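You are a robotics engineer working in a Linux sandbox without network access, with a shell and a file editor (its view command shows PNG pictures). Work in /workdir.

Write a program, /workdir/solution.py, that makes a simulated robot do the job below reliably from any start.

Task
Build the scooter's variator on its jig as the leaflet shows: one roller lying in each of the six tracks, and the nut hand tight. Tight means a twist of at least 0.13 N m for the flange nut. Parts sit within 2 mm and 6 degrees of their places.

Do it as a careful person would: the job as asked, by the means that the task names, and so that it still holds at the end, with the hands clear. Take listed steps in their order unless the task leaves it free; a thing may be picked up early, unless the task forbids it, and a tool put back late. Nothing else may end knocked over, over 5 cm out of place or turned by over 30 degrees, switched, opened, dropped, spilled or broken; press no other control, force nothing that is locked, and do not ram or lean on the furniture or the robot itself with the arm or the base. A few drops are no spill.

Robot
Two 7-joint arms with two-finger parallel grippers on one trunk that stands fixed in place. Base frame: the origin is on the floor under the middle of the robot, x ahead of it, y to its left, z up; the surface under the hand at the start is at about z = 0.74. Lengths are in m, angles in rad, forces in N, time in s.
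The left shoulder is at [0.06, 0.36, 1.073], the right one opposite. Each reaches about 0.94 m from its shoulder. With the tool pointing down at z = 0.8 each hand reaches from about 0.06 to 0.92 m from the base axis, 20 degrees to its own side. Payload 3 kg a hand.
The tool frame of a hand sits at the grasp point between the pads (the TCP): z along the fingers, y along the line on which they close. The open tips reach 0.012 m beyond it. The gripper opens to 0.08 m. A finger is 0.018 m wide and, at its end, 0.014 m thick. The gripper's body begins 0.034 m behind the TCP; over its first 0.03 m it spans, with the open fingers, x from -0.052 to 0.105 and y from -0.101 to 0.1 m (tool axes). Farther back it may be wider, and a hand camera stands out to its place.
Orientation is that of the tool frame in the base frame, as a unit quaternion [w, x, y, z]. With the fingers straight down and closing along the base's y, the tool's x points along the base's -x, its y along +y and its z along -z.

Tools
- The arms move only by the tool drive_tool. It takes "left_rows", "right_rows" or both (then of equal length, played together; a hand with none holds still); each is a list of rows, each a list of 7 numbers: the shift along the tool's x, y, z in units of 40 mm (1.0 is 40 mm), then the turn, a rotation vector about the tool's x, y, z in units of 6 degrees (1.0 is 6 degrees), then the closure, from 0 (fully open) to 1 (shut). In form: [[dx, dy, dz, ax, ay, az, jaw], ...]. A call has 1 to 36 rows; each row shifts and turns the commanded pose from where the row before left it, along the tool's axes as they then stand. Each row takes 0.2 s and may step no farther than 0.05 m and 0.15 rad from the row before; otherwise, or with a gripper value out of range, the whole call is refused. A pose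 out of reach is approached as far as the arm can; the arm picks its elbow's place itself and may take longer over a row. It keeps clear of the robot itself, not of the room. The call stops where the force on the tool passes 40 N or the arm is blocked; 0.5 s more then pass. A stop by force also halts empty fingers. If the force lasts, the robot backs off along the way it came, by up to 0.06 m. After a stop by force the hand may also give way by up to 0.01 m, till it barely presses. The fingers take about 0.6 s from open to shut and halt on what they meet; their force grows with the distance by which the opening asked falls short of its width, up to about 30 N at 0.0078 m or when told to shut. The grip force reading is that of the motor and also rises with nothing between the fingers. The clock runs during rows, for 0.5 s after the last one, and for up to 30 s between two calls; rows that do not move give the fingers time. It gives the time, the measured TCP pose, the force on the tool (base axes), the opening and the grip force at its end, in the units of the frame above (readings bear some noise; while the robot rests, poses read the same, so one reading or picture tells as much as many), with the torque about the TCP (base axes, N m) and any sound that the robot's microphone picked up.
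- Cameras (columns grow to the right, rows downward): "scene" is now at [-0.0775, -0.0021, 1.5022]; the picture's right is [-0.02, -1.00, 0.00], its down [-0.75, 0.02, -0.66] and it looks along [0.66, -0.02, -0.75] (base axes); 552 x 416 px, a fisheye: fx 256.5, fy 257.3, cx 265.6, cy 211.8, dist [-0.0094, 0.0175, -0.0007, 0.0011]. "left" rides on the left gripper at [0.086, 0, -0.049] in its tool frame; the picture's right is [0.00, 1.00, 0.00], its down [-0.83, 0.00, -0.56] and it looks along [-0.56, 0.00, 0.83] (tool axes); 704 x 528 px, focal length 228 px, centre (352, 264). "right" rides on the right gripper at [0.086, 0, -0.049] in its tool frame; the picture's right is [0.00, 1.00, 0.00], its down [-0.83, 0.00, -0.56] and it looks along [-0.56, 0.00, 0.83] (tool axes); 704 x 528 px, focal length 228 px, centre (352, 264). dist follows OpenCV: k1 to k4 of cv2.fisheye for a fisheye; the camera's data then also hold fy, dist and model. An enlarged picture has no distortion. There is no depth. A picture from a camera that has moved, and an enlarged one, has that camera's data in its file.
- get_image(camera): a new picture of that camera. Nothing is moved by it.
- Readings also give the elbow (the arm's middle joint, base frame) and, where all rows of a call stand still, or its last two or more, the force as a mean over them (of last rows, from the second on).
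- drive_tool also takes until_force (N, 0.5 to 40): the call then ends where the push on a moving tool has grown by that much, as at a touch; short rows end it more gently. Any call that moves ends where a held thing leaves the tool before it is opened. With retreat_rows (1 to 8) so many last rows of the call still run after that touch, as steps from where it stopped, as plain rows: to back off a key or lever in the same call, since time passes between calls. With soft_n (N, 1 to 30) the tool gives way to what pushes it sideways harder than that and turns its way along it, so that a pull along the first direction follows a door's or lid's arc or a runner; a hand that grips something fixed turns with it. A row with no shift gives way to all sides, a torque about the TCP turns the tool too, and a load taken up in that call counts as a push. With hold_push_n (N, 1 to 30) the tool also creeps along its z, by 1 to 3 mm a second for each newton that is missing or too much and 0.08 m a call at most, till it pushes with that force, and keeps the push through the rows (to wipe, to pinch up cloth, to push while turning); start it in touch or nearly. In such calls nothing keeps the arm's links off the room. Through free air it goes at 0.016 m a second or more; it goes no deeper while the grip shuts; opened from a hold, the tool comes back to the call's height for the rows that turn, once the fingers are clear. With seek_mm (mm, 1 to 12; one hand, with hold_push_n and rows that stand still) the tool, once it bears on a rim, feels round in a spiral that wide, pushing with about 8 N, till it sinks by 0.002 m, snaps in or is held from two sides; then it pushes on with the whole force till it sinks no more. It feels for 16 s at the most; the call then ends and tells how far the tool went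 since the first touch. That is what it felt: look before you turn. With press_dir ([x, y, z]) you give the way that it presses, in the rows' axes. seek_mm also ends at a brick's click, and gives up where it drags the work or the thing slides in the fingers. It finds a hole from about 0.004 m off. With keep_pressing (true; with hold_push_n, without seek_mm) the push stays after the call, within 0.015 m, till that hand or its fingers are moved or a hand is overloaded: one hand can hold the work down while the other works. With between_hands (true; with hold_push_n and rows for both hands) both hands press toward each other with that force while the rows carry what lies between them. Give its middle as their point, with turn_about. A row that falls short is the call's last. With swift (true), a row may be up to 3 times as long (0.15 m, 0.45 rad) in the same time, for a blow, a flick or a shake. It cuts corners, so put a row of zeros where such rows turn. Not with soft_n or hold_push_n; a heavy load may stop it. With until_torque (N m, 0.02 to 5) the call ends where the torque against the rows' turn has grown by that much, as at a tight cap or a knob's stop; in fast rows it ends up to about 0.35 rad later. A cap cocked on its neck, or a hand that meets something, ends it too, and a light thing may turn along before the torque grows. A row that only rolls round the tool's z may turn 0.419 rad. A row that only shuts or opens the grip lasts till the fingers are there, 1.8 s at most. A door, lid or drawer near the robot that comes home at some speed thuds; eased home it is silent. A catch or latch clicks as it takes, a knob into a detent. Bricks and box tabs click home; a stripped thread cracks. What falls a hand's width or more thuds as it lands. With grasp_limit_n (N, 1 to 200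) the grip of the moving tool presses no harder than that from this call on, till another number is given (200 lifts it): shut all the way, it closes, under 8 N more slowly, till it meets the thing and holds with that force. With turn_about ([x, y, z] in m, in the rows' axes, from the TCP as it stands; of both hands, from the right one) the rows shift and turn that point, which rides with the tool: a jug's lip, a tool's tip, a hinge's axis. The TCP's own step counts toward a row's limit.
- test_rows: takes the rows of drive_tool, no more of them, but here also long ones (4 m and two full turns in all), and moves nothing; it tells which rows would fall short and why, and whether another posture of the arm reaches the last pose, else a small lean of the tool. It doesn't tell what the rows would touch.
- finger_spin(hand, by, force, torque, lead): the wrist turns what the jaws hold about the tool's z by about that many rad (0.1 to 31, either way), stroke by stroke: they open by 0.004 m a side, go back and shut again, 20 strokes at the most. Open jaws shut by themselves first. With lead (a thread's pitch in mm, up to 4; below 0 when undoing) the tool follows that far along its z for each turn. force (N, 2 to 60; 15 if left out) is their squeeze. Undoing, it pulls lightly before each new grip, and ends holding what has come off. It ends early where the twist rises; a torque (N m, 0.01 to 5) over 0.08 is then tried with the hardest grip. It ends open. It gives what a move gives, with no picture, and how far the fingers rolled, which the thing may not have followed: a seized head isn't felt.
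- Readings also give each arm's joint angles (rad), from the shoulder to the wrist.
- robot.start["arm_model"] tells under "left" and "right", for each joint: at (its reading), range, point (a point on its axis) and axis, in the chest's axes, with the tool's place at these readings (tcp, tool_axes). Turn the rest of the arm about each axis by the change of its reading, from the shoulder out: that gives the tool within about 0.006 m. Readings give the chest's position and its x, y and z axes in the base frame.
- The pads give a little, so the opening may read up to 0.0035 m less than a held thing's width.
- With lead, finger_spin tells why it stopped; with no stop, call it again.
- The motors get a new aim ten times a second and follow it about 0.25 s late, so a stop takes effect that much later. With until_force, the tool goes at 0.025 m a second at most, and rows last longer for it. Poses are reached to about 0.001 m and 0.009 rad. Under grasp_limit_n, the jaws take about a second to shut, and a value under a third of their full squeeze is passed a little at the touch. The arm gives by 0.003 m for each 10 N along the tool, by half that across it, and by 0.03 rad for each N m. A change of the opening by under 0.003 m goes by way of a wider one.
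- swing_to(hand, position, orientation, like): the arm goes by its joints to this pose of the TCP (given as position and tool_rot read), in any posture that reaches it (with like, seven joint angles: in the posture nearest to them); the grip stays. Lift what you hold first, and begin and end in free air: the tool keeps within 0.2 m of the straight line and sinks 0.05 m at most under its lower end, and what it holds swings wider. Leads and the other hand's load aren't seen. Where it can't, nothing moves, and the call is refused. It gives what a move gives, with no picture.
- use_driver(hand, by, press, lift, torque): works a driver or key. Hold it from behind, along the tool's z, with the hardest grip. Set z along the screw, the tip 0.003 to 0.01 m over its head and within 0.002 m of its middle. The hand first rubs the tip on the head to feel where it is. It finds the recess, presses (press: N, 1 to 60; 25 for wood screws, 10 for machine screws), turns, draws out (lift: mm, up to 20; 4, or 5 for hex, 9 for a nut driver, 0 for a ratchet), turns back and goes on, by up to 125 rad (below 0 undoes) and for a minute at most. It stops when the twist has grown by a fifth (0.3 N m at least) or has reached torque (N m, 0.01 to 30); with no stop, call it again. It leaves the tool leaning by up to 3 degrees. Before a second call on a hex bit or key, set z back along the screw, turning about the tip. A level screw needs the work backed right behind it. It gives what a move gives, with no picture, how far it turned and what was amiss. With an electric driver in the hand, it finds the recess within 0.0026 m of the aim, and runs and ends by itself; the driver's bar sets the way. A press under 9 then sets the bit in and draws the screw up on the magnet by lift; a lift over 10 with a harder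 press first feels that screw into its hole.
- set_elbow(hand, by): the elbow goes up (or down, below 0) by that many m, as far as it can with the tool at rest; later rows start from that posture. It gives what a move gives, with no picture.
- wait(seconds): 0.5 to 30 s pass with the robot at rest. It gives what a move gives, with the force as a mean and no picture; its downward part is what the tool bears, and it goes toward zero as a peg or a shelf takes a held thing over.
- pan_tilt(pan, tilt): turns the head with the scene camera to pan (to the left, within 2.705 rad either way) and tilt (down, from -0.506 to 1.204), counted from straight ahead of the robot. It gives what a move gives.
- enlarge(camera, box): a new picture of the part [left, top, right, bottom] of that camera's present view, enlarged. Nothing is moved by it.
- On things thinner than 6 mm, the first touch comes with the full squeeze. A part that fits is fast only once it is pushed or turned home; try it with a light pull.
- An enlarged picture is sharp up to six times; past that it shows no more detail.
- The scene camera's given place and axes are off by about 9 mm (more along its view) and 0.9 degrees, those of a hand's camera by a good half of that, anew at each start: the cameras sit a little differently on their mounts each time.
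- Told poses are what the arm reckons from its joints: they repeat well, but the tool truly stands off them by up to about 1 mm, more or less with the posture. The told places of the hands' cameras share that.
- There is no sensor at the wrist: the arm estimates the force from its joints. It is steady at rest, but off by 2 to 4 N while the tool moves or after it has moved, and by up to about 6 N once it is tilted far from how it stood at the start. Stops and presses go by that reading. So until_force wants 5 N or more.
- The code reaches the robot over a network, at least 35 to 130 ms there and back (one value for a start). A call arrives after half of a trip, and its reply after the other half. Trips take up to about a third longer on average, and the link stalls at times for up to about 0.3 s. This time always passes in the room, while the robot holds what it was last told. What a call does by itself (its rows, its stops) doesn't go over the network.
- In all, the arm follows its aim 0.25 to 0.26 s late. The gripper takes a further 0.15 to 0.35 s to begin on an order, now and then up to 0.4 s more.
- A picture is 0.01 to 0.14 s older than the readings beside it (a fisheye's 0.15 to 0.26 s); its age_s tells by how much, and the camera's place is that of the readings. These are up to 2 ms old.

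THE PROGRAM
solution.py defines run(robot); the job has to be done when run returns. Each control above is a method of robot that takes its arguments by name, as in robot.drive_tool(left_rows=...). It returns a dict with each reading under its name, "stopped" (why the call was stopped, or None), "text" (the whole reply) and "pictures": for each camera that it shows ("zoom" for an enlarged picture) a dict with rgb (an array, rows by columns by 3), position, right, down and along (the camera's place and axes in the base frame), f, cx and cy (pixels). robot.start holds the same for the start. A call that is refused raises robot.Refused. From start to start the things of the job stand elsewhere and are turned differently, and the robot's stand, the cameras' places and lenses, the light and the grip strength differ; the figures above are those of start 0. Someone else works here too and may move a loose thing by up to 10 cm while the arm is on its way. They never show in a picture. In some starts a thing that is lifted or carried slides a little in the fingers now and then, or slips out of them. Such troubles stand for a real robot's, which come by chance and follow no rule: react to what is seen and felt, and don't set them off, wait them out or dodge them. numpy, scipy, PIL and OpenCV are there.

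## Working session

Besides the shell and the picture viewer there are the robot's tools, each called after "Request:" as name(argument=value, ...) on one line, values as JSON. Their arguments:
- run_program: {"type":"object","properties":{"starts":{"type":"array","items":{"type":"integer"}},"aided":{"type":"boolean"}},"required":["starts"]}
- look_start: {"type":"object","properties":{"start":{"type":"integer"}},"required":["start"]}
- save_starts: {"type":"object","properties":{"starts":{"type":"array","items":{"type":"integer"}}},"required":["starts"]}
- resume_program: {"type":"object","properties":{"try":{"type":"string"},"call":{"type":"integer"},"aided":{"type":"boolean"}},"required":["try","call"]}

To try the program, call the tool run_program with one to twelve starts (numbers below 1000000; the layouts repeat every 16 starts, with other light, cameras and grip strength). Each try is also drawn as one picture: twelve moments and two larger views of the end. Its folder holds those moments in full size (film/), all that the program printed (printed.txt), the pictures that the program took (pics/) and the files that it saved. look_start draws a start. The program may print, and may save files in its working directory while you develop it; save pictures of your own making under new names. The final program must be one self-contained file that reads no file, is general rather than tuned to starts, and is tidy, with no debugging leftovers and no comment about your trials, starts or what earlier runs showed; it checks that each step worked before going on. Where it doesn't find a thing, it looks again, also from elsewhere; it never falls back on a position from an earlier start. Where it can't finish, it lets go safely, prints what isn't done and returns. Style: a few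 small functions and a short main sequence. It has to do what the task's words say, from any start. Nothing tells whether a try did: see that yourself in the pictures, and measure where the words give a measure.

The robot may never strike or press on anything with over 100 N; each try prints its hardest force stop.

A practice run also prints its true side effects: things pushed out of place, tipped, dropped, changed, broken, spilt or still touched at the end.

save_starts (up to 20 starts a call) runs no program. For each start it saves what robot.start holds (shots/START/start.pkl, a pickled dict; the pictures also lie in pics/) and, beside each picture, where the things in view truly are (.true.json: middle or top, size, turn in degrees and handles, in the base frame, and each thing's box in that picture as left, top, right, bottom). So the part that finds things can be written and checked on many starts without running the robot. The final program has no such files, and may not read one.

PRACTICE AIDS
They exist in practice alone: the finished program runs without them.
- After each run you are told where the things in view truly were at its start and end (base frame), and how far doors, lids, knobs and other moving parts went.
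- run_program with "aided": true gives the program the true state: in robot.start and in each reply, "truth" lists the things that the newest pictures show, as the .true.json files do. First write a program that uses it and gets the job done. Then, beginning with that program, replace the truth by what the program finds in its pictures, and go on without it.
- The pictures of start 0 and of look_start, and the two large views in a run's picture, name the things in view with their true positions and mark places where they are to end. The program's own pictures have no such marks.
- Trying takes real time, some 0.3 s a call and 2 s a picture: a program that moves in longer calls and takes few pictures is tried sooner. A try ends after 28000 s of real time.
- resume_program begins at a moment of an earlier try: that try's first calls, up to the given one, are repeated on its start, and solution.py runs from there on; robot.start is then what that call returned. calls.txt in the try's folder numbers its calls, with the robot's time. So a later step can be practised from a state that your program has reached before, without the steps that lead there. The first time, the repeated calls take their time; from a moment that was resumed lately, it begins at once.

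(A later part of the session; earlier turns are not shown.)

Request:
run_program(starts=[187,188,189,190,191,192,193,194,195,196,197,198])

```text
start 187: the program ran to its end; ended at 801 s after 409 calls; force stops 0; side effects: none; picture: runs/046_start187/film.png
truly, at the start (base frame, m): dark shim middle [0.505, 0.248, 0.763], turned -84.0 degrees; steel sleeve middle [0.61, 0.346, 0.754], turned -61.0 degrees; sliding sheave middle [0.608, 0.229, 0.771], turned -84.0 degrees; ramp plate middle [0.618, 0.094, 0.77], turned -84.0 degrees; bright washer middle [0.519, 0.119, 0.763], turned -84.0 degrees; roller weight middle [0.475, -0.321, 0.748], turned -94.0 degrees; roller weight middle [0.516, -0.417, 0.76], turned 129.0 degrees; roller weight middle [0.582, -0.421, 0.76], turned -34.0 degrees; roller weight middle [0.565, -0.552, 0.746], turned 142.0 degrees; roller weight middle [0.499, -0.088, 0.748], turned -26.0 degrees; roller weight middle [0.532, -0.22, 0.748], turned -47.0 degrees; guide bush middle [0.64, -0.512, 0.759], turned 41.0 degrees; guide bush middle [0.684, -0.252, 0.759], turned -151.0 degrees; guide bush middle [0.6, -0.258, 0.759], turned -151.0 degrees; flange nut middle [0.558, -0.079, 0.747], turned 17.0 degrees; roller board middle [0.59, -0.385, 0.749], turned -90.0 degrees
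truly, at the end (base frame, m): dark shim middle [0.665, -0.109, 0.788], turned -111.0 degrees; steel sleeve middle [0.665, -0.11, 0.803], turned 176.0 degrees; sliding sheave middle [0.666, -0.11, 0.808], turned -88.0 degrees; ramp plate middle [0.661, -0.11, 0.823], turned -88.0 degrees; bright washer middle [0.665, -0.11, 0.831], turned -68.0 degrees; roller weight middle [0.647, -0.099, 0.807], turned -27.0 degrees; roller weight middle [0.665, -0.088, 0.807], turned -88.0 degrees; roller weight middle [0.684, -0.098, 0.807], turned 32.0 degrees; roller weight middle [0.667, -0.131, 0.807], turned 91.0 degrees; roller weight middle [0.648, -0.121, 0.807], turned -145.0 degrees; roller weight middle [0.685, -0.12, 0.807], turned -28.0 degrees; guide bush middle [0.633, -0.111, 0.821], turned 69.0 degrees; guide bush middle [0.681, -0.08, 0.821], turned -170.0 degrees; guide bush middle [0.683, -0.138, 0.821], turned 144.0 degrees; flange nut middle [0.665, -0.11, 0.839], turned 33.0 degrees; roller board middle [0.59, -0.385, 0.749], turned -90.0 degrees
Setback: the fingers missed the roller.
Setback: the guide bush does not sit in its place.
Setback: the fingers missed the guide bush.

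start 188: the program ran to its end; ended at 854 s after 426 calls; force stops 0; side effects: none; picture: runs/046_start188/film.png
truly, at the start (base frame, m): dark shim middle [0.68, 0.215, 0.763], turned -90.0 degrees; steel sleeve middle [0.782, 0.269, 0.754], turned -88.0 degrees; sliding sheave middle [0.78, 0.185, 0.772], turned -90.0 degrees; ramp plate middle [0.776, 0.05, 0.771], turned -90.0 degrees; bright washer middle [0.68, 0.085, 0.763], turned -90.0 degrees; roller weight middle [0.731, -0.482, 0.76], turned 103.0 degrees; roller weight middle [0.668, -0.206, 0.748], turned 142.0 degrees; roller weight middle [0.723, -0.4, 0.76], turned -105.0 degrees; roller weight middle [0.632, -0.377, 0.76], turned 99.0 degrees; roller weight middle [0.714, -0.292, 0.76], turned -40.0 degrees; roller weight middle [0.636, -0.545, 0.76], turned 136.0 degrees; guide bush middle [0.702, -0.167, 0.747], turned 65.0 degrees; guide bush middle [0.788, -0.421, 0.759], turned -25.0 degrees; guide bush middle [0.75, -0.446, 0.759], turned 78.0 degrees; flange nut middle [0.611, 0.166, 0.747], turned -61.0 degrees; sheave board middle [0.74, 0.115, 0.753], turned -90.0 degrees
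truly, at the end (base frame, m): dark shim middle [0.815, -0.16, 0.788], turned -35.0 degrees; steel sleeve middle [0.815, -0.159, 0.803], turned 125.0 degrees; sliding sheave middle [0.815, -0.159, 0.808], turned 33.0 degrees; ramp plate middle [0.811, -0.16, 0.823], turned -87.0 degrees; bright washer middle [0.815, -0.16, 0.831], turned -130.0 degrees; roller weight middle [0.813, -0.138, 0.807], turned 95.0 degrees; roller weight middle [0.795, -0.15, 0.807], turned -27.0 degrees; roller weight middle [0.834, -0.169, 0.807], turned -27.0 degrees; roller weight middle [0.797, -0.171, 0.807], turned -146.0 degrees; roller weight middle [0.833, -0.147, 0.807], turned 34.0 degrees; guide bush middle [0.833, -0.187, 0.821], turned -111.0 degrees; guide bush middle [0.83, -0.13, 0.821], turned -20.0 degrees; guide bush middle [0.782, -0.161, 0.821], turned 95.0 degrees; flange nut middle [0.815, -0.16, 0.839], turned -100.0 degrees; roller board middle [0.716, -0.431, 0.749], turned -92.0 degrees

start 189: the program ran to its end; ended at 1273 s after 643 calls; force stops 1, the hardest at 40 N; side effects: none; picture: runs/046_start189/film.png
truly, at the start (base frame, m): dark shim middle [0.73, 0.265, 0.763], turned -90.0 degrees; steel sleeve middle [0.66, 0.147, 0.75], turned -93.0 degrees; sliding sheave middle [0.735, 0.362, 0.759], turned -124.0 degrees; ramp plate middle [0.826, 0.1, 0.771], turned -90.0 degrees; bright washer middle [0.73, 0.135, 0.763], turned -90.0 degrees; roller weight middle [0.658, -0.518, 0.748], turned -18.0 degrees; roller weight middle [0.68, -0.372, 0.748], turned 67.0 degrees; roller weight middle [0.851, -0.36, 0.76], turned 134.0 degrees; roller weight middle [0.66, -0.115, 0.748], turned -47.0 degrees; roller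 weight middle [0.751, -0.446, 0.76], turned -166.0 degrees; roller weight middle [0.754, -0.203, 0.748], turned -13.0 degrees; guide bush middle [0.798, -0.505, 0.759], turned 25.0 degrees; guide bush middle [0.758, -0.498, 0.759], turned -63.0 degrees; guide bush middle [0.723, -0.168, 0.747], turned 120.0 degrees; flange nut middle [0.776, 0.2, 0.759], turned -112.0 degrees; sheave board middle [0.79, 0.165, 0.753], turned -90.0 degrees
truly, at the end (base frame, m): dark shim middle [0.865, -0.11, 0.788], turned 68.0 degrees; steel sleeve middle [0.865, -0.109, 0.803], turned -49.0 degrees; sliding sheave middle [0.865, -0.109, 0.808], turned -90.0 degrees; ramp plate middle [0.867, -0.113, 0.823], turned 30.0 degrees; bright washer middle [0.865, -0.109, 0.831], turned -117.0 degrees; roller weight middle [0.865, -0.088, 0.807], turned -91.0 degrees; roller weight middle [0.884, -0.098, 0.807], turned -150.0 degrees; roller weight middle [0.884, -0.119, 0.807], turned 151.0 degrees; roller weight middle [0.866, -0.13, 0.807], turned 91.0 degrees; guide bush middle [0.882, -0.138, 0.821], turned -143.0 degrees; guide bush middle [0.832, -0.109, 0.821], turned -50.0 degrees; guide bush middle [0.882, -0.08, 0.821], turned -171.0 degrees; flange nut middle [0.864, -0.109, 0.839], turned -123.0 degrees
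Setback: the sliding sheave has slipped out of the fingers.
Setback: the guide bush has slipped out of the fingers.

start 190: the program ran to its end; ended at 1413 s after 634 calls; force stops 0; side effects: none; picture: runs/046_start190/film.png
truly, at the start (base frame, m): dark shim middle [0.58, 0.215, 0.763], turned -90.0 degrees; steel sleeve middle [0.519, -0.011, 0.754], turned -166.0 degrees; sliding sheave middle [0.68, 0.185, 0.772], turned -90.0 degrees; ramp plate middle [0.676, 0.05, 0.771], turned -90.0 degrees; bright washer middle [0.58, 0.085, 0.763], turned -90.0 degrees; roller weight middle [0.527, -0.522, 0.746], turned -112.0 degrees; roller weight middle [0.758, -0.284, 0.748], turned -106.0 degrees; roller weight middle [0.728, -0.49, 0.76], turned -143.0 degrees; roller weight middle [0.501, -0.396, 0.748], turned -147.0 degrees; roller weight middle [0.503, -0.254, 0.748], turned -122.0 degrees; roller weight middle [0.574, -0.394, 0.76], turned -36.0 degrees; guide bush middle [0.668, -0.316, 0.759], turned 166.0 degrees; guide bush middle [0.512, -0.314, 0.747], turned 60.0 degrees; guide bush middle [0.718, -0.605, 0.747], turned -11.0 degrees; flange nut middle [0.768, -0.026, 0.747], turned -132.0 degrees; sheave board middle [0.64, 0.115, 0.753], turned -90.0 degrees
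truly, at the end (base frame, m): dark shim middle [0.587, 0.137, 0.758], turned -96.0 degrees; steel sleeve middle [0.519, -0.011, 0.754], turned -166.0 degrees; sliding sheave middle [0.68, 0.185, 0.772], turned -90.0 degrees; ramp plate middle [0.676, 0.05, 0.771], turned -90.0 degrees; bright washer middle [0.58, 0.085, 0.763], turned -90.0 degrees; roller weight middle [0.527, -0.522, 0.746], turned -112.0 degrees; roller weight middle [0.758, -0.284, 0.748], turned -106.0 degrees; roller weight middle [0.728, -0.49, 0.76], turned -143.0 degrees; roller weight middle [0.501, -0.396, 0.748], turned -147.0 degrees; roller weight middle [0.503, -0.254, 0.748], turned -122.0 degrees; roller weight middle [0.574, -0.394, 0.76], turned -36.0 degrees; guide bush middle [0.668, -0.316, 0.759], turned 166.0 degrees; guide bush middle [0.512, -0.314, 0.747], turned 60.0 degrees; guide bush middle [0.718, -0.605, 0.747], turned -11.0 degrees; flange nut middle [0.768, -0.026, 0.747], turned -132.0 degrees; roller board middle [0.64, -0.435, 0.749], turned -90.0 degrees
Setback: the dark shim has slipped out of the fingers.
Setback: the dark shim could not be brought into a good grip.
Setback: the dark shim could not be brought into a good grip.
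Setback: the dark shim could not be brought into a good grip.
Setback: the dark shim could not be brought into a good grip.
Setback: the dark shim could not be brought into a good grip.
Setback: the dark shim could not be brought into a good grip.
Setback: the dark shim could not be brought into a good grip.
Not done: the nut is not tight; parts not built in: dark shim (1), steel sleeve (1), sliding sheave (1), roller (6), ramp plate (1), guide bush (3), bright washer (1), flange nut (1).

start 191: the program ran to its end; ended at 874 s after 416 calls; force stops 0; side effects: none; picture: runs/046_start191/film.png
truly, at the start (base frame, m): dark shim middle [0.63, 0.365, 0.763], turned -90.0 degrees; steel sleeve middle [0.557, 0.416, 0.754], turned 13.0 degrees; sliding sheave middle [0.73, 0.335, 0.772], turned -90.0 degrees; ramp plate middle [0.726, 0.2, 0.771], turned -90.0 degrees; bright washer middle [0.63, 0.235, 0.763], turned -90.0 degrees; roller weight middle [0.554, -0.278, 0.748], turned 117.0 degrees; roller weight middle [0.709, -0.15, 0.76], turned -168.0 degrees; roller weight middle [0.817, -0.174, 0.748], turned 162.0 degrees; roller weight middle [0.655, 0.051, 0.748], turned 167.0 degrees; roller weight middle [0.737, -0.395, 0.76], turned 67.0 degrees; roller weight middle [0.661, -0.323, 0.76], turned 167.0 degrees; guide bush middle [0.595, -0.333, 0.759], turned 144.0 degrees; guide bush middle [0.551, -0.328, 0.747], turned -20.0 degrees; guide bush middle [0.644, -0.223, 0.759], turned 7.0 degrees; flange nut middle [0.618, 0.105, 0.747], turned -76.0 degrees; sheave board middle [0.69, 0.265, 0.753], turned -90.0 degrees
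truly, at the end (base frame, m): dark shim middle [0.765, -0.01, 0.788], turned -22.0 degrees; steel sleeve middle [0.765, -0.01, 0.803], turned 82.0 degrees; sliding sheave middle [0.765, -0.01, 0.808], turned 31.0 degrees; ramp plate middle [0.767, -0.006, 0.823], turned 150.0 degrees; bright washer middle [0.765, -0.01, 0.831], turned 60.0 degrees; roller weight middle [0.783, -0.021, 0.807], turned -30.0 degrees; roller weight middle [0.783, 0.001, 0.807], turned -149.0 degrees; roller weight middle [0.746, -0.021, 0.807], turned -147.0 degrees; roller weight middle [0.765, 0.012, 0.807], turned -89.0 degrees; roller weight middle [0.765, -0.031, 0.807], turned 91.0 degrees; roller weight middle [0.746, 0.001, 0.807], turned 150.0 degrees; guide bush middle [0.781, -0.038, 0.821], turned -82.0 degrees; guide bush middle [0.781, 0.019, 0.821], turned -179.0 degrees; guide bush middle [0.732, -0.01, 0.821], turned 68.0 degrees; flange nut middle [0.765, -0.01, 0.839], turned -153.0 degrees; roller board middle [0.69, -0.285, 0.749], turned -90.0 degrees

start 192: the program ran to its end; ended at 711 s after 377 calls; force stops 0; side effects: none; picture: runs/046_start192/film.png
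truly, at the start (base frame, m): dark shim middle [0.554, 0.353, 0.763], turned -86.0 degrees; steel sleeve middle [0.658, 0.434, 0.754], turned 30.0 degrees; sliding sheave middle [0.656, 0.33, 0.771], turned -86.0 degrees; ramp plate middle [0.661, 0.195, 0.77], turned -86.0 degrees; bright washer middle [0.563, 0.224, 0.763], turned -86.0 degrees; roller weight middle [0.511, -0.388, 0.748], turned 154.0 degrees; roller weight middle [0.524, -0.195, 0.748], turned -29.0 degrees; roller weight middle [0.606, -0.306, 0.76], turned 102.0 degrees; roller weight middle [0.739, -0.196, 0.76], turned 149.0 degrees; roller weight middle [0.52, -0.35, 0.748], turned 170.0 degrees; roller weight middle [0.706, -0.304, 0.76], turned 156.0 degrees; guide bush middle [0.564, -0.299, 0.759], turned 157.0 degrees; guide bush middle [0.671, -0.122, 0.747], turned -77.0 degrees; guide bush middle [0.551, -0.096, 0.747], turned 28.0 degrees; flange nut middle [0.614, 0.061, 0.747], turned -14.0 degrees; sheave board middle [0.621, 0.257, 0.753], turned -86.0 degrees
truly, at the end (base frame, m): dark shim middle [0.715, -0.01, 0.788], turned 155.0 degrees; steel sleeve middle [0.715, -0.01, 0.803], turned 29.0 degrees; sliding sheave middle [0.715, -0.01, 0.808], turned -90.0 degrees; ramp plate middle [0.711, -0.01, 0.823], turned -91.0 degrees; bright washer middle [0.715, -0.01, 0.831], turned 155.0 degrees; roller weight middle [0.715, 0.012, 0.807], turned -90.0 degrees; roller weight middle [0.734, 0.001, 0.807], turned 30.0 degrees; roller weight middle [0.715, -0.031, 0.807], turned -93.0 degrees; roller weight middle [0.697, 0.001, 0.807], turned -30.0 degrees; roller weight middle [0.734, -0.02, 0.807], turned 152.0 degrees; roller weight middle [0.697, -0.021, 0.807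], turned -144.0 degrees; guide bush middle [0.732, 0.019, 0.821], turned 146.0 degrees; guide bush middle [0.732, -0.038, 0.821], turned -84.0 degrees; guide bush middle [0.682, -0.009, 0.821], turned 27.0 degrees; flange nut middle [0.715, -0.01, 0.839], turned -35.0 degrees; roller board middle [0.64, -0.285, 0.749], turned -90.0 degrees

start 193: the program ran to its end; ended at 1194 s after 569 calls; force stops 0; side effects: none; picture: runs/046_start193/film.png
truly, at the start (base frame, m): dark shim middle [0.63, 0.365, 0.763], turned -90.0 degrees; steel sleeve middle [0.733, 0.404, 0.766], turned 103.0 degrees; sliding sheave middle [0.73, 0.335, 0.772], turned -90.0 degrees; ramp plate middle [0.726, 0.2, 0.771], turned -90.0 degrees; bright washer middle [0.63, 0.235, 0.763], turned -90.0 degrees; roller weight middle [0.644, -0.29, 0.76], turned 129.0 degrees; roller weight middle [0.72, -0.257, 0.76], turned 50.0 degrees; roller weight middle [0.617, -0.44, 0.746], turned 150.0 degrees; roller weight middle [0.579, -0.274, 0.746], turned -98.0 degrees; roller weight middle [0.571, -0.29, 0.746], turned -118.0 degrees; roller weight middle [0.807, -0.167, 0.748], turned 134.0 degrees; guide bush middle [0.628, 0.002, 0.747], turned -99.0 degrees; guide bush middle [0.692, -0.171, 0.759], turned -84.0 degrees; guide bush middle [0.638, -0.051, 0.747], turned 93.0 degrees; flange nut middle [0.57, 0.18, 0.747], turned -168.0 degrees; roller board middle [0.69, -0.285, 0.749], turned -90.0 degrees
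truly, at the end (base frame, m): dark shim middle [0.765, -0.01, 0.788], turned -136.0 degrees; steel sleeve middle [0.765, -0.01, 0.803], turned -12.0 degrees; sliding sheave middle [0.765, -0.01, 0.808], turned -89.0 degrees; ramp plate middle [0.767, -0.007, 0.823], turned 150.0 degrees; bright washer middle [0.765, -0.01, 0.831], turned 90.0 degrees; roller weight middle [0.784, -0.021, 0.807], turned -30.0 degrees; roller weight middle [0.766, -0.032, 0.807], turned -89.0 degrees; roller weight middle [0.746, -0.021, 0.807], turned 30.0 degrees; roller weight middle [0.764, 0.011, 0.807], turned 93.0 degrees; roller weight middle [0.746, 0.0, 0.807], turned 151.0 degrees; roller weight middle [0.783, 0.001, 0.807], turned 32.0 degrees; guide bush middle [0.732, -0.011, 0.821], turned -115.0 degrees; guide bush middle [0.781, 0.018, 0.821], turned 3.0 degrees; guide bush middle [0.782, -0.039, 0.821], turned -140.0 degrees; flange nut middle [0.765, -0.01, 0.839], turned 165.0 degrees; roller board middle [0.69, -0.285, 0.749], turned -90.0 degrees
Setback: the fingers missed the roller.
Setback: the guide bush does not sit in its place.
Setback: the guide bush does not go down.

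start 194: the program ran to its end; ended at 927 s after 458 calls; force stops 0; side effects: none; picture: runs/046_start194/film.png
truly, at the start (base frame, m): dark shim middle [0.61, 0.309, 0.763], turned -90.0 degrees; steel sleeve middle [0.597, 0.409, 0.754], turned 156.0 degrees; sliding sheave middle [0.719, 0.38, 0.762], turned 174.0 degrees; ramp plate middle [0.706, 0.143, 0.77], turned -90.0 degrees; bright washer middle [0.61, 0.179, 0.763], turned -90.0 degrees; roller weight middle [0.569, -0.274, 0.748], turned -99.0 degrees; roller weight middle [0.611, -0.372, 0.76], turned -1.0 degrees; roller weight middle [0.828, -0.228, 0.748], turned -70.0 degrees; roller weight middle [0.586, -0.516, 0.748], turned -88.0 degrees; roller weight middle [0.714, -0.219, 0.76], turned -133.0 degrees; roller weight middle [0.562, -0.228, 0.748], turned -131.0 degrees; guide bush middle [0.696, -0.289, 0.759], turned -88.0 degrees; guide bush middle [0.544, -0.395, 0.747], turned -165.0 degrees; guide bush middle [0.74, -0.185, 0.747], turned -3.0 degrees; flange nut middle [0.819, 0.115, 0.747], turned -79.0 degrees; sheave board middle [0.67, 0.209, 0.753], turned -90.0 degrees
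truly, at the end (base frame, m): dark shim middle [0.765, -0.059, 0.788], turned 19.0 degrees; steel sleeve middle [0.765, -0.059, 0.803], turned -115.0 degrees; sliding sheave middle [0.765, -0.059, 0.808], turned -88.0 degrees; ramp plate middle [0.767, -0.063, 0.823], turned 32.0 degrees; bright washer middle [0.765, -0.06, 0.831], turned -162.0 degrees; roller weight middle [0.766, -0.08, 0.807], turned 91.0 degrees; roller weight middle [0.746, -0.049, 0.807], turned -27.0 degrees; roller weight middle [0.747, -0.071, 0.807], turned 33.0 degrees; roller weight middle [0.784, -0.048, 0.807], turned -147.0 degrees; roller weight middle [0.785, -0.069, 0.807], turned -27.0 degrees; guide bush middle [0.733, -0.06, 0.821], turned -20.0 degrees; guide bush middle [0.783, -0.087, 0.821], turned -38.0 degrees; guide bush middle [0.781, -0.03, 0.821], turned 1.0 degrees; flange nut middle [0.765, -0.06, 0.839], turned 85.0 degrees; roller board middle [0.69, -0.335, 0.749], turned -90.0 degrees
Setback: the fingers missed the roller.

start 195: the program ran to its end; ended at 1079 s after 539 calls; force stops 0; side effects: none; picture: runs/046_start195/film.png
truly, at the start (base frame, m): dark shim middle [0.68, 0.365, 0.763], turned -90.0 degrees; steel sleeve middle [0.75, 0.433, 0.754], turned -23.0 degrees; sliding sheave middle [0.78, 0.335, 0.772], turned -90.0 degrees; ramp plate middle [0.776, 0.2, 0.771], turned -90.0 degrees; bright washer middle [0.68, 0.235, 0.763], turned -90.0 degrees; roller weight middle [0.679, -0.454, 0.748], turned -125.0 degrees; roller weight middle [0.656, -0.396, 0.76], turned 80.0 degrees; roller weight middle [0.675, -0.171, 0.76], turned 37.0 degrees; roller weight middle [0.768, -0.153, 0.76], turned -26.0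 degrees; roller weight middle [0.632, -0.434, 0.748], turned 179.0 degrees; roller weight middle [0.609, -0.287, 0.748], turned -120.0 degrees; guide bush middle [0.714, -0.247, 0.759], turned 178.0 degrees; guide bush middle [0.705, -0.119, 0.747], turned -148.0 degrees; guide bush middle [0.712, -0.299, 0.759], turned -13.0 degrees; flange nut middle [0.599, 0.095, 0.747], turned -168.0 degrees; sheave board middle [0.74, 0.265, 0.753], turned -90.0 degrees
truly, at the end (base frame, m): dark shim middle [0.815, -0.01, 0.788], turned -126.0 degrees; steel sleeve middle [0.815, -0.01, 0.803], turned 27.0 degrees; sliding sheave middle [0.815, -0.01, 0.808], turned -89.0 degrees; ramp plate middle [0.811, -0.01, 0.823], turned -89.0 degrees; bright washer middle [0.815, -0.01, 0.831], turned 76.0 degrees; roller weight middle [0.815, 0.011, 0.807], turned -88.0 degrees; roller weight middle [0.797, -0.021, 0.807], turned -149.0 degrees; roller weight middle [0.834, -0.021, 0.807], turned 152.0 degrees; guide bush middle [0.783, -0.011, 0.821], turned -12.0 degrees; guide bush middle [0.832, 0.018, 0.821], turned 61.0 degrees; guide bush middle [0.832, -0.039, 0.821], turned -157.0 degrees; flange nut middle [0.815, -0.01, 0.839], turned -107.0 degrees
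Setback: the fingers missed the guide bush.

start 196: the program ran to its end; ended at 1288 s after 619 calls; force stops 0; side effects: none; picture: runs/046_start196/film.png
truly, at the start (base frame, m): dark shim middle [0.68, 0.415, 0.763], turned -90.0 degrees; steel sleeve middle [0.618, 0.254, 0.754], turned 94.0 degrees; sliding sheave middle [0.76, 0.488, 0.762], turned -100.0 degrees; ramp plate middle [0.776, 0.25, 0.771], turned -90.0 degrees; bright washer middle [0.68, 0.285, 0.763], turned -90.0 degrees; roller weight middle [0.756, -0.41, 0.748], turned -109.0 degrees; roller weight middle [0.604, -0.093, 0.748], turned 36.0 degrees; roller weight middle [0.771, -0.372, 0.76], turned -8.0 degrees; roller weight middle [0.658, -0.132, 0.76], turned -46.0 degrees; roller weight middle [0.658, -0.023, 0.748], turned 7.0 degrees; roller weight middle [0.713, -0.08, 0.748], turned -18.0 degrees; guide bush middle [0.595, -0.256, 0.747], turned 14.0 degrees; guide bush middle [0.711, -0.118, 0.759], turned -139.0 degrees; guide bush middle [0.791, -0.06, 0.747], turned -172.0 degrees; flange nut middle [0.61, -0.012, 0.747], turned 0.0 degrees; sheave board middle [0.74, 0.315, 0.753], turned -90.0 degrees
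truly, at the end (base frame, m): dark shim middle [0.815, 0.041, 0.788], turned -79.0 degrees; steel sleeve middle [0.815, 0.041, 0.803], turned 37.0 degrees; sliding sheave middle [0.815, 0.041, 0.808], turned 153.0 degrees; ramp plate middle [0.817, 0.044, 0.823], turned 152.0 degrees; bright washer middle [0.815, 0.041, 0.831], turned 73.0 degrees; roller weight middle [0.816, 0.02, 0.807], turned 93.0 degrees; roller weight middle [0.796, 0.051, 0.807], turned 154.0 degrees; roller weight middle [0.834, 0.032, 0.807], turned 154.0 degrees; roller weight middle [0.814, 0.063, 0.807], turned -86.0 degrees; roller weight middle [0.797, 0.03, 0.807], turned -148.0 degrees; roller weight middle [0.833, 0.053, 0.807], turned -148.0 degrees; guide bush middle [0.782, 0.04, 0.821], turned -73.0 degrees; guide bush middle [0.833, 0.013, 0.821], turned 86.0 degrees; guide bush middle [0.83, 0.071, 0.821], turned 96.0 degrees; flange nut middle [0.815, 0.041, 0.839], turned -175.0 degrees; sheave board middle [0.74, 0.315, 0.753], turned -90.0 degrees

start 197: the program ran to its end; ended at 709 s after 308 calls; force stops 0; side effects: none; picture: runs/046_start197/film.png
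truly, at the start (base frame, m): dark shim middle [0.576, 0.369, 0.763], turned -95.0 degrees; steel sleeve middle [0.664, 0.109, 0.754], turned -98.0 degrees; sliding sheave middle [0.566, 0.456, 0.759], turned 163.0 degrees; ramp plate middle [0.658, 0.196, 0.77], turned -95.0 degrees; bright washer middle [0.565, 0.239, 0.763], turned -95.0 degrees; roller weight middle [0.618, -0.02, 0.748], turned -26.0 degrees; roller weight middle [0.548, -0.372, 0.76], turned -48.0 degrees; roller weight middle [0.648, -0.349, 0.76], turned 177.0 degrees; roller weight middle [0.75, -0.216, 0.748], turned -153.0 degrees; roller weight middle [0.507, -0.226, 0.748], turned 7.0 degrees; roller weight middle [0.71, -0.422, 0.76], turned 6.0 degrees; guide bush middle [0.493, -0.269, 0.747], turned 57.0 degrees; guide bush middle [0.499, -0.005, 0.747], turned -47.0 degrees; guide bush middle [0.507, -0.378, 0.747], turned -116.0 degrees; flange nut middle [0.705, 0.414, 0.75], turned 176.0 degrees; sheave board middle [0.627, 0.264, 0.753], turned -95.0 degrees
truly, at the end (base frame, m): dark shim middle [0.715, -0.009, 0.788], turned 142.0 degrees; steel sleeve middle [0.715, -0.01, 0.803], turned -44.0 degrees; sliding sheave middle [0.716, -0.01, 0.808], turned 164.0 degrees; ramp plate middle [0.658, 0.196, 0.77], turned -95.0 degrees; bright washer middle [0.565, 0.239, 0.763], turned -95.0 degrees; roller weight middle [0.695, -0.005, 0.807], turned 164.0 degrees; roller weight middle [0.71, 0.011, 0.807], turned 104.0 degrees; roller weight middle [0.743, -0.368, 0.759], turned -102.0 degrees; roller weight middle [0.76, -0.213, 0.748], turned -159.0 degrees; roller weight middle [0.7, -0.025, 0.807], turned -136.0 degrees; roller weight middle [0.736, -0.016, 0.807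], turned -16.0 degrees; guide bush middle [0.493, -0.269, 0.747], turned 57.0 degrees; guide bush middle [0.499, -0.005, 0.747], turned -47.0 degrees; guide bush middle [0.507, -0.378, 0.747], turned -116.0 degrees; flange nut middle [0.705, 0.414, 0.75], turned 176.0 degrees; roller board middle [0.64, -0.285, 0.749], turned -90.0 degrees
Setback: the steel sleeve has slipped out of the fingers.
Setback: the roller has slipped out of the fingers.
Setback: the right hand was stopped: out of reach.
Setback: the right hand was stopped: out of reach.
Setback: the right hand was stopped: out of reach.
Setback: the right hand was stopped: out of reach.
Setback: the right hand was stopped: out of reach.
Setback: the right hand was stopped: out of reach.
Setback: the right hand was stopped: out of reach.
Setback: the right hand was stopped: out of reach.
Not done: the nut is not tight; parts not built in: roller (2), ramp plate (1), guide bush (3), bright washer (1), flange nut (1).

start 198: the program ran to its end; ended at 964 s after 460 calls; force stops 0; side effects: none; picture: runs/046_start198/film.png
truly, at the start (base frame, m): dark shim middle [0.68, 0.265, 0.763], turned -90.0 degrees; steel sleeve middle [0.679, 0.351, 0.754], turned -8.0 degrees; sliding sheave middle [0.762, 0.337, 0.762], turned -19.0 degrees; ramp plate middle [0.776, 0.1, 0.771], turned -90.0 degrees; bright washer middle [0.68, 0.135, 0.763], turned -90.0 degrees; roller weight middle [0.664, -0.052, 0.748], turned 28.0 degrees; roller weight middle [0.633, -0.551, 0.748], turned -121.0 degrees; roller weight middle [0.752, -0.339, 0.76], turned 46.0 degrees; roller weight middle [0.62, -0.243, 0.748], turned 170.0 degrees; roller weight middle [0.754, -0.488, 0.76], turned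 177.0 degrees; roller weight middle [0.697, -0.212, 0.748], turned 133.0 degrees; guide bush middle [0.816, -0.261, 0.759], turned -36.0 degrees; guide bush middle [0.653, -0.093, 0.747], turned -109.0 degrees; guide bush middle [0.596, -0.492, 0.747], turned -73.0 degrees; flange nut middle [0.687, -0.13, 0.747], turned -167.0 degrees; roller board middle [0.74, -0.385, 0.749], turned -90.0 degrees
truly, at the end (base frame, m): dark shim middle [0.815, -0.11, 0.788], turned -111.0 degrees; steel sleeve middle [0.815, -0.11, 0.803], turned -141.0 degrees; sliding sheave middle [0.815, -0.11, 0.808], turned -90.0 degrees; ramp plate middle [0.817, -0.107, 0.823], turned 150.0 degrees; bright washer middle [0.816, -0.11, 0.831], turned -123.0 degrees; roller weight middle [0.834, -0.099, 0.807], turned -150.0 degrees; roller weight middle [0.797, -0.121, 0.807], turned 31.0 degrees; roller weight middle [0.816, -0.132, 0.807], turned -90.0 degrees; roller weight middle [0.815, -0.089, 0.807], turned -90.0 degrees; roller weight middle [0.834, -0.121, 0.807], turned -29.0 degrees; roller weight middle [0.797, -0.099, 0.807], turned -30.0 degrees; guide bush middle [0.832, -0.139, 0.821], turned 53.0 degrees; guide bush middle [0.782, -0.11, 0.821], turned -128.0 degrees; guide bush middle [0.832, -0.082, 0.821], turned -8.0 degrees; flange nut middle [0.815, -0.11, 0.839], turned -76.0 degrees; roller board middle [0.74, -0.385, 0.749], turned -90.0 degrees
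```

```bash
cd /workdir && ls runs/046_start197 runs/046_start197/pics | head -30; ls runs/046_start197/pics | wc -l; tail -60 runs/046_start197/calls.txt | cut -c1-260
```

```text
runs/046_start197:
calls.txt
film
film.png
pics
printed.txt
solution.py

runs/046_start197/pics:
000_left.json
000_left.png
000_right.json
000_right.png
000_scene.json
000_scene.png
005_zoom.json
005_zoom.png
006_zoom.json
006_zoom.png
010_zoom.json
010_zoom.png
012_zoom.json
012_zoom.png
015_zoom.json
015_zoom.png
018_zoom.json
018_zoom.png
020_zoom.json
020_zoom.png
023_zoom.json
204
249 544.0 s drive_tool
250 545.2 s drive_tool
251 550.2 s drive_tool
252 551.4 s swing_to
253 555.4 s drive_tool
254 555.5 s enlarge
255 555.9 s enlarge
256 556.3 s enlarge
257 559.9 s drive_tool
258 560.8 s swing_to
259 566.2 s drive_tool
260 566.3 s enlarge
261 573.4 s drive_tool
262 574.2 s swing_to
263 580.0 s drive_tool
264 582.1 s drive_tool
265 583.1 s drive_tool
266 584.7 s drive_tool
267 586.0 s drive_tool
268 587.4 s drive_tool
269 592.8 s drive_tool
270 593.0 s enlarge
271 603.7 s drive_tool
272 604.7 s drive_tool
273 609.8 s drive_tool
274 610.9 s swing_to
275 614.5 s drive_tool
276 614.6 s enlarge
277 615.1 s enlarge
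278 615.5 s enlarge
279 621.6 s drive_tool
280 621.7 s enlarge
281 632.6 s drive_tool
282 633.6 s drive_tool
283 638.6 s drive_tool
284 639.5 s swing_to
285 643.2 s drive_tool
286 643.4 s enlarge
287 643.7 s enlarge
288 644.1 s enlarge
289 647.4 s drive_tool
290 648.3 s swing_to
291 653.7 s drive_tool
292 653.8 s enlarge
293 667.4 s drive_tool
294 668.3 s swing_to
295 673.7 s drive_tool
296 674.5 s drive_tool
297 679.4 s drive_tool
298 680.2 s swing_to
299 684.5 s drive_tool
300 684.6 s enlarge
301 685.0 s enlarge
302 685.4 s enlarge
303 691.5 s drive_tool
304 691.6 s enlarge
305 702.1 s drive_tool
306 703.1 s drive_tool
307 708.2 s drive_tool
308 709.3 s swing_to
```

View /workdir/runs/046_start197/film.png

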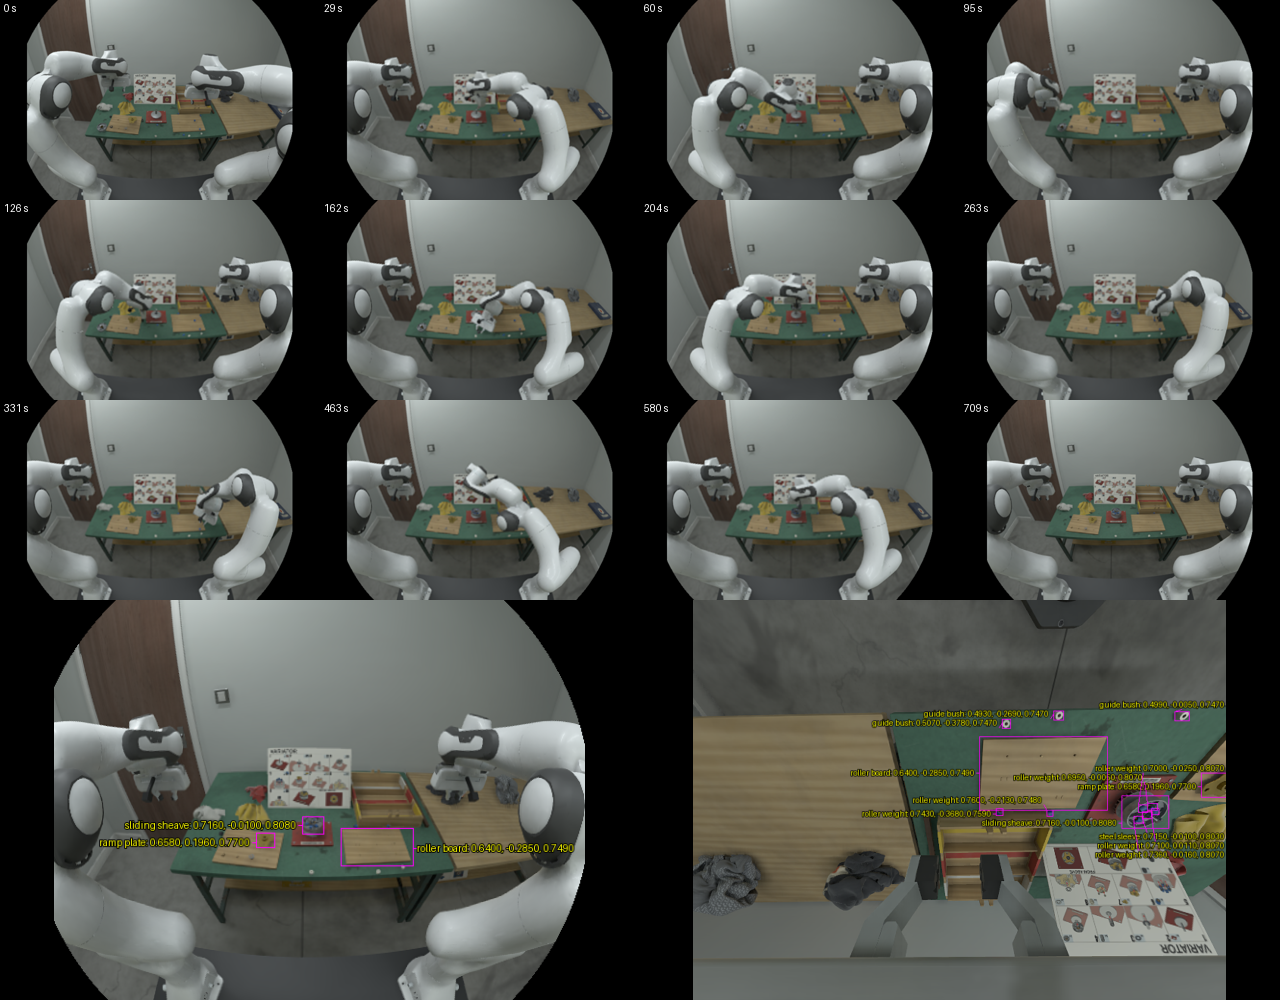

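```bash
cd /workdir && cat dev/st.py; cat dev/devlog.py | head -120; cat /tmp/pm.py; cat runs/046_start197/pics/280_zoom.json; sed -n 195,250p runs/046_start197/calls.txt | tr '\n' ';'
```

```text
import sys; sys.path.insert(0,'/workdir/dev')
from util import *
import util
class R: start={f'{s}_{k}':v for s in ('left','right') for k,v in (('position',[.4,0,1]),('tool_rot',[0,0,1,0]))}
def lean(T): return '%.0f/%.0f'%(angle_between(T[:3,2],-Z),np.degrees(np.arcsin(T[2,0])))
def bench_of(s):
    B=Bench([Hand(R,'right'),Hand(R,'left')]); B.set_jig(s['jig']); B.boards={k:Part(BOARD,T) for k,T in s['boards'].items()}
    B.sightings=[Part(SHAPES[n],T,sc) for n,T,sc in s['loose']]; B.built=[Part(SHAPES[n],T,sc) for n,T,sc in s['built']]; B.setbacks=s['setbacks']
    for h,m in zip(B.hands,s['mounts']): h.mount=m
    return B
def states(run): return pickle.load(open(glob.glob(f'/workdir/runs/{run}*/states.pkl')[0],'rb'))
def desc(p): return p and '%s %.1f %s>%s stop=%s from %s to %s w%.0f'%(p.hand.side,p.cost,lean(p.start@p.grip.tool),lean(p.goal@p.grip.tool),p.stopover,p.part.middle.round(),apply(p.goal,p.part.shape.middle).round(),p.grip.width)
def fake_turn(B,angle):
    sh,=B.fitted(SHEAVE); B.move_built(sh,sh.pose@turn(Z*angle),ROTOR); print('   turn',angle)
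util.turn_sheave=fake_turn

# ---- dev logging
import pickle, time, sys, traceback
np.set_printoptions(precision=2,suppress=True,linewidth=200)
_LOG=[]; _TXT=[]; _T=[0.0]; _CALL=[0]; _EV=[]
def _fmt(a): return '%.2f'%a if isinstance(a,(float,np.floating)) else str(a)
def note(*a): _TXT.append('%6.1f c%-4d '%(_T[0],_CALL[0])+' '.join(map(_fmt,a)))
def _pose(T): return '%s ax%s yaw %.1f'%(T[:3,3],T[:3,2],bearing(T[:3,0]))
_look=Hand.look
def _logged(self,point,radius):
    v=_look(self,point,radius)
    _LOG.append(dict(rgb=cv2.imencode('.png',v.rgb)[1],f=v.focal,cx=v.centre[0]+.5,cy=v.centre[1]+.5,tool=v.tool,mount=self.mount,white=self.white,gap=v.gap,side=self.side,point=np.array(point),time=self.reading['time'],fits=[],by=sys._getframe(1).f_code.co_name))
    v.index=len(_LOG)-1; note('  look',v.index,self.side,_LOG[-1]['by'],np.array(point),radius)
    return v
Hand.look=_logged
_play=Hand.play
def _played(self,poses,trust=(0.,0.),**o):
    n=len(self.rows(poses,3 if o.get('swift') else 1)); r='RAISED'
    try:
        r=_play(self,poses,trust,**o); return r
    finally:
        _T[0]=self.reading['time']
        f=sys._getframe(1); who=[]
        while len(who)<3 and f: who+=[f.f_code.co_name] if f.f_code.co_name not in ('follow','_w','go') else []; f=f.f_back
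        extra=[l for l in self.reading['text'].split('\n') if 'sound' in l.lower() or 'microphone' in l.lower() or 'heard' in l.lower()]
        note('   ',self.side[0],'<'.join(who),n,self.pose[:3,3].round(1),'err',(self.pose-poses[-1])[:3,3],'%.1f'%norm(turn_vector(self.pose@inv(poses[-1]))),'gap %.1f'%self.gap,'F',np.round(self.read('wrist_force'),1),'Mz %.2f'%self.read('wrist_torque')[2],'st %.2f'%self.strain(self.pose),'q',*np.degrees(self.read('joint angles')).round().astype(int)[[2,4,5,6,0,1]],'m%.0f'%self.posture(self.pose)[3],('STOP '+r) if r else '',extra or '')
_call=Hand.call
def _called(self,control,**k):
    _CALL[0]+=1; return _call(self,control,**k)
Hand.call=_called
Hand.play=_played
def _wrap(name,after):
    f=globals()[name]
    def _w(*a,**k):
        t=time.process_time(); r=f(*a,**k); after(sys._getframe(1).f_code.co_name,a,r,time.process_time()-t); return r
    globals()[name]=_w
def _fit(by,a,r,t):
    f=sys._getframe(2); chain=[]
    while f and len(chain)<3: chain+=[f.f_code.co_name] if f.f_code.co_name not in ('_w','<listcomp>','<genexpr>') else []; f=f.f_back
    if chain[0] in ('recognise','locate') or (chain[0]=='see_nut' and r[0]<.45): return
    note('  fit',chain[0],a[0].index,a[1].name,r[0],_pose(r[1])); _LOG[a[0].index]['fits'].append((a[1].name,r[0],r[1]))
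_wrap('locate',_fit); _wrap('refine',_fit)
_regard=regard
def regard(bench,hand):
    b=hand.load; r=_regard(bench,hand); a=hand.load
    note('  held',r,a.middle,'change',a.middle-b.middle,turn_vector(a.pose@inv(b.pose))); return r
_wrap('check_work',lambda by,a,r,t:note('CHECK',a[2].name,r,'missing',a[0].missing(a[2]),[((p.middle-a[0].jig[:3,3]).round(1).tolist(),round(float(p.score),2)) for p in a[0].fitted(a[2])],'strays',[(p.shape.name,p.middle.round(1).tolist()) for p in a[0].loose if a[0].on_work(p.middle)]))
_wrap('see_nut',lambda by,a,r,t:note('NUT',*r))
_wrap('lower',lambda by,a,r,t:(note('LOWERED',r),r.any() and _EV.append('nudge-'+a[1].load.shape.name.split()[-1])))
_wrap('bring_seat_near',lambda by,a,r,t:note('bring cpu',t))
_wrap('fit_mount',lambda by,a,r,t:note('mount',(inv(LENS)@r[0])[:3,3],turn_vector(inv(LENS)@r[0]),'jig',_pose(r[1])))
_wrap('scan',lambda by,a,r,t:note('scan',a[2],'cpu',t,[(p.shape.name.split()[-1],round(float(p.score),2),*p.middle.round().astype(int).tolist()) for p in a[0].loose if abs(p.middle[1]-a[0].jig[1,3]-a[2])<90]))
_wrap('inspect',lambda by,a,r,t:note('inspect',*((r.shape.name,r.score,_pose(r.pose),'moved',r.middle-a[2].middle) if r else ('NOT FOUND',))))
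def _lean(T): return 'lean %.0f tip %.0f'%(angle_between(T[:3,2],-Z),np.degrees(np.arcsin(T[2,0])))
_pick=pick
def pick(bench,p):
    note('PICK',p.part.shape.name,p.hand.side,'cost',p.cost,'w',p.grip.width,_lean(p.start@p.grip.tool),'->',_lean(p.goal@p.grip.tool),'goal',_pose(p.goal),'held',apply(inv(p.grip.tool),p.part.shape.middle),'gz %.1f'%(apply(p.goal,p.part.shape.middle)[2]-TABLE)); _pick(bench,p)
_wrap('choose',lambda by,a,r,t:(note('CHOOSE cpu',t,r and (r.hand.side,round(r.cost,1),r.part.middle,r.stopover)),r and r.stopover and _EV.append('stage-'+r.part.shape.name.split()[-1])))
_wrap('plan_shove',lambda by,a,r,t:(note('SHOVE',t,r[0],r[3],r[1] and _lean(r[2])),_EV.append('shove')))
_wrap('turn_sheave',lambda by,a,r,t:(note('TURNED',a[1],'now',bearing(a[0].fitted(SHEAVE)[0].pose[:3,0])),_EV.append('turn')))
_print=print
def print(*a): note('PRINT',*a); _EV.append('[%.0f %s]'%(_T[0],' '.join(map(str,a))[:110]))
_run=run
def run(robot):
    t0=time.time()
    try: (body if 'body' in globals() else _run)(robot)
    except Exception: note(traceback.format_exc()); _EV.append(traceback.format_exc()[-400:])
    finally:
        pickle.dump(_LOG,open('views.pkl','wb')); open('log.txt','w').write('\n'.join(_TXT)+'\n')
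        _print('sim %.0f real %.0f cpu %.0f'%(_T[0],time.time()-t0,time.process_time()),*_EV)
_STATES=[]
def _state(bench):
    p=lambda ps:[(x.shape.name,x.pose,x.score) for x in ps]
    return dict(t=_T[0],call=_CALL[0],jig=bench.jig,boards={k:v.pose for k,v in bench.boards.items()},loose=p(bench.loose),built=p(bench.built),setbacks=bench.setbacks,mounts=[h.mount for h in bench.hands])
_choose=choose
def choose(bench,parts,goals):
    _STATES.append(dict(_state(bench),shape=parts[0].shape.name)); note('STATE',len(_STATES)-1); pickle.dump(_STATES,open('states.pkl','wb'))
    return _choose(bench,parts,goals)
_regard2=regard
def regard(bench,hand):
    st=_state(bench); load=hand.load; pose=hand.pose; r=_regard2(bench,hand)
    _LOG[-1].update(state=st,load=(load.shape.name,load.pose),after=hand.load.pose,pose=pose); return r
import sys,glob,cv2,numpy as np
run=sys.argv[1]; lo,hi=int(sys.argv[2]),int(sys.argv[3])
fs=[f for f in sorted(glob.glob(f'/workdir/runs/{run}/pics/*_zoom.png'),key=lambda f:int(f.split('/')[-1].split('_')[0])) if lo<=int(f.split('/')[-1].split('_')[0])<=hi][:20]
ims=[]
for f in fs:
    im=cv2.resize(cv2.imread(f),(352,264),interpolation=cv2.INTER_AREA); im=(255*(im/255.)**.7).astype('u1'); cv2.putText(im,f.split('/')[-1][:-9],(4,18),0,.6,(0,255,255),2); ims.append(im)
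while len(ims)%4: ims.append(np.zeros_like(ims[0]))
cv2.imwrite(sys.argv[4],np.vstack([np.hstack(ims[i:i+4]) for i in range(0,len(ims),4)]))
195 368.0 s drive_tool;196 372.3 s drive_tool;197 372.4 s enlarge;198 372.6 s enlarge;199 373.8 s drive_tool;200 375.6 s drive_tool;201 376.9 s drive_tool;202 378.3 s drive_tool;203 385.1 s drive_tool;204 385.2 s enlarge;205 389.4 s drive_tool;206 389.6 s enlarge;207 404.6 s drive_tool;208 406.8 s drive_tool;209 412.8 s drive_tool;210 414.5 s drive_tool;211 422.1 s drive_tool;212 422.2 s enlarge;213 422.4 s enlarge;214 434.9 s drive_tool;215 435.8 s drive_tool;216 440.6 s drive_tool;217 441.8 s swing_to;218 446.0 s drive_tool;219 446.1 s enlarge;220 446.3 s enlarge;221 452.6 s drive_tool;222 452.7 s enlarge;223 463.3 s drive_tool;224 464.3 s drive_tool;225 469.4 s drive_tool;226 470.4 s swing_to;227 474.2 s drive_tool;228 474.4 s enlarge;229 474.5 s enlarge;230 478.2 s drive_tool;231 479.1 s swing_to;232 484.5 s drive_tool;233 484.6 s enlarge;234 491.5 s drive_tool;235 492.4 s swing_to;236 497.6 s drive_tool;237 498.6 s drive_tool;238 498.8 s enlarge;239 515.3 s drive_tool;240 516.1 s drive_tool;241 520.9 s drive_tool;242 521.9 s swing_to;243 525.5 s drive_tool;244 525.6 s enlarge;245 526.0 s enlarge;246 526.4 s enlarge;247 532.7 s drive_tool;248 532.8 s enlarge;249 544.0 s drive_tool;250 545.2 s drive_tool;cat: runs/046_start197/pics/280_zoom.json: No such file or directory
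```

```bash
cd /workdir && python3 /tmp/pm.py 046_start197 215 305 /tmp/m.png; ls runs/046_start197/pics/*.png | tail -34 | xargs -n1 basename | tr '\n' ' '
```

```text
232_zoom.png 233_zoom.png 239_zoom.png 241_zoom.png 248_zoom.png 249_zoom.png 256_zoom.png 257_zoom.png 259_zoom.png 266_zoom.png 267_zoom.png 271_zoom.png 277_zoom.png 284_zoom.png 285_zoom.png 286_zoom.png 288_zoom.png 295_zoom.png 296_zoom.png 297_zoom.png 301_zoom.png 312_zoom.png 319_zoom.png 320_zoom.png 321_zoom.png 323_zoom.png 330_zoom.png 331_zoom.png 332_zoom.png 336_zoom.png 345_zoom.png 346_zoom.png 347_zoom.png 349_zoom.png 
```

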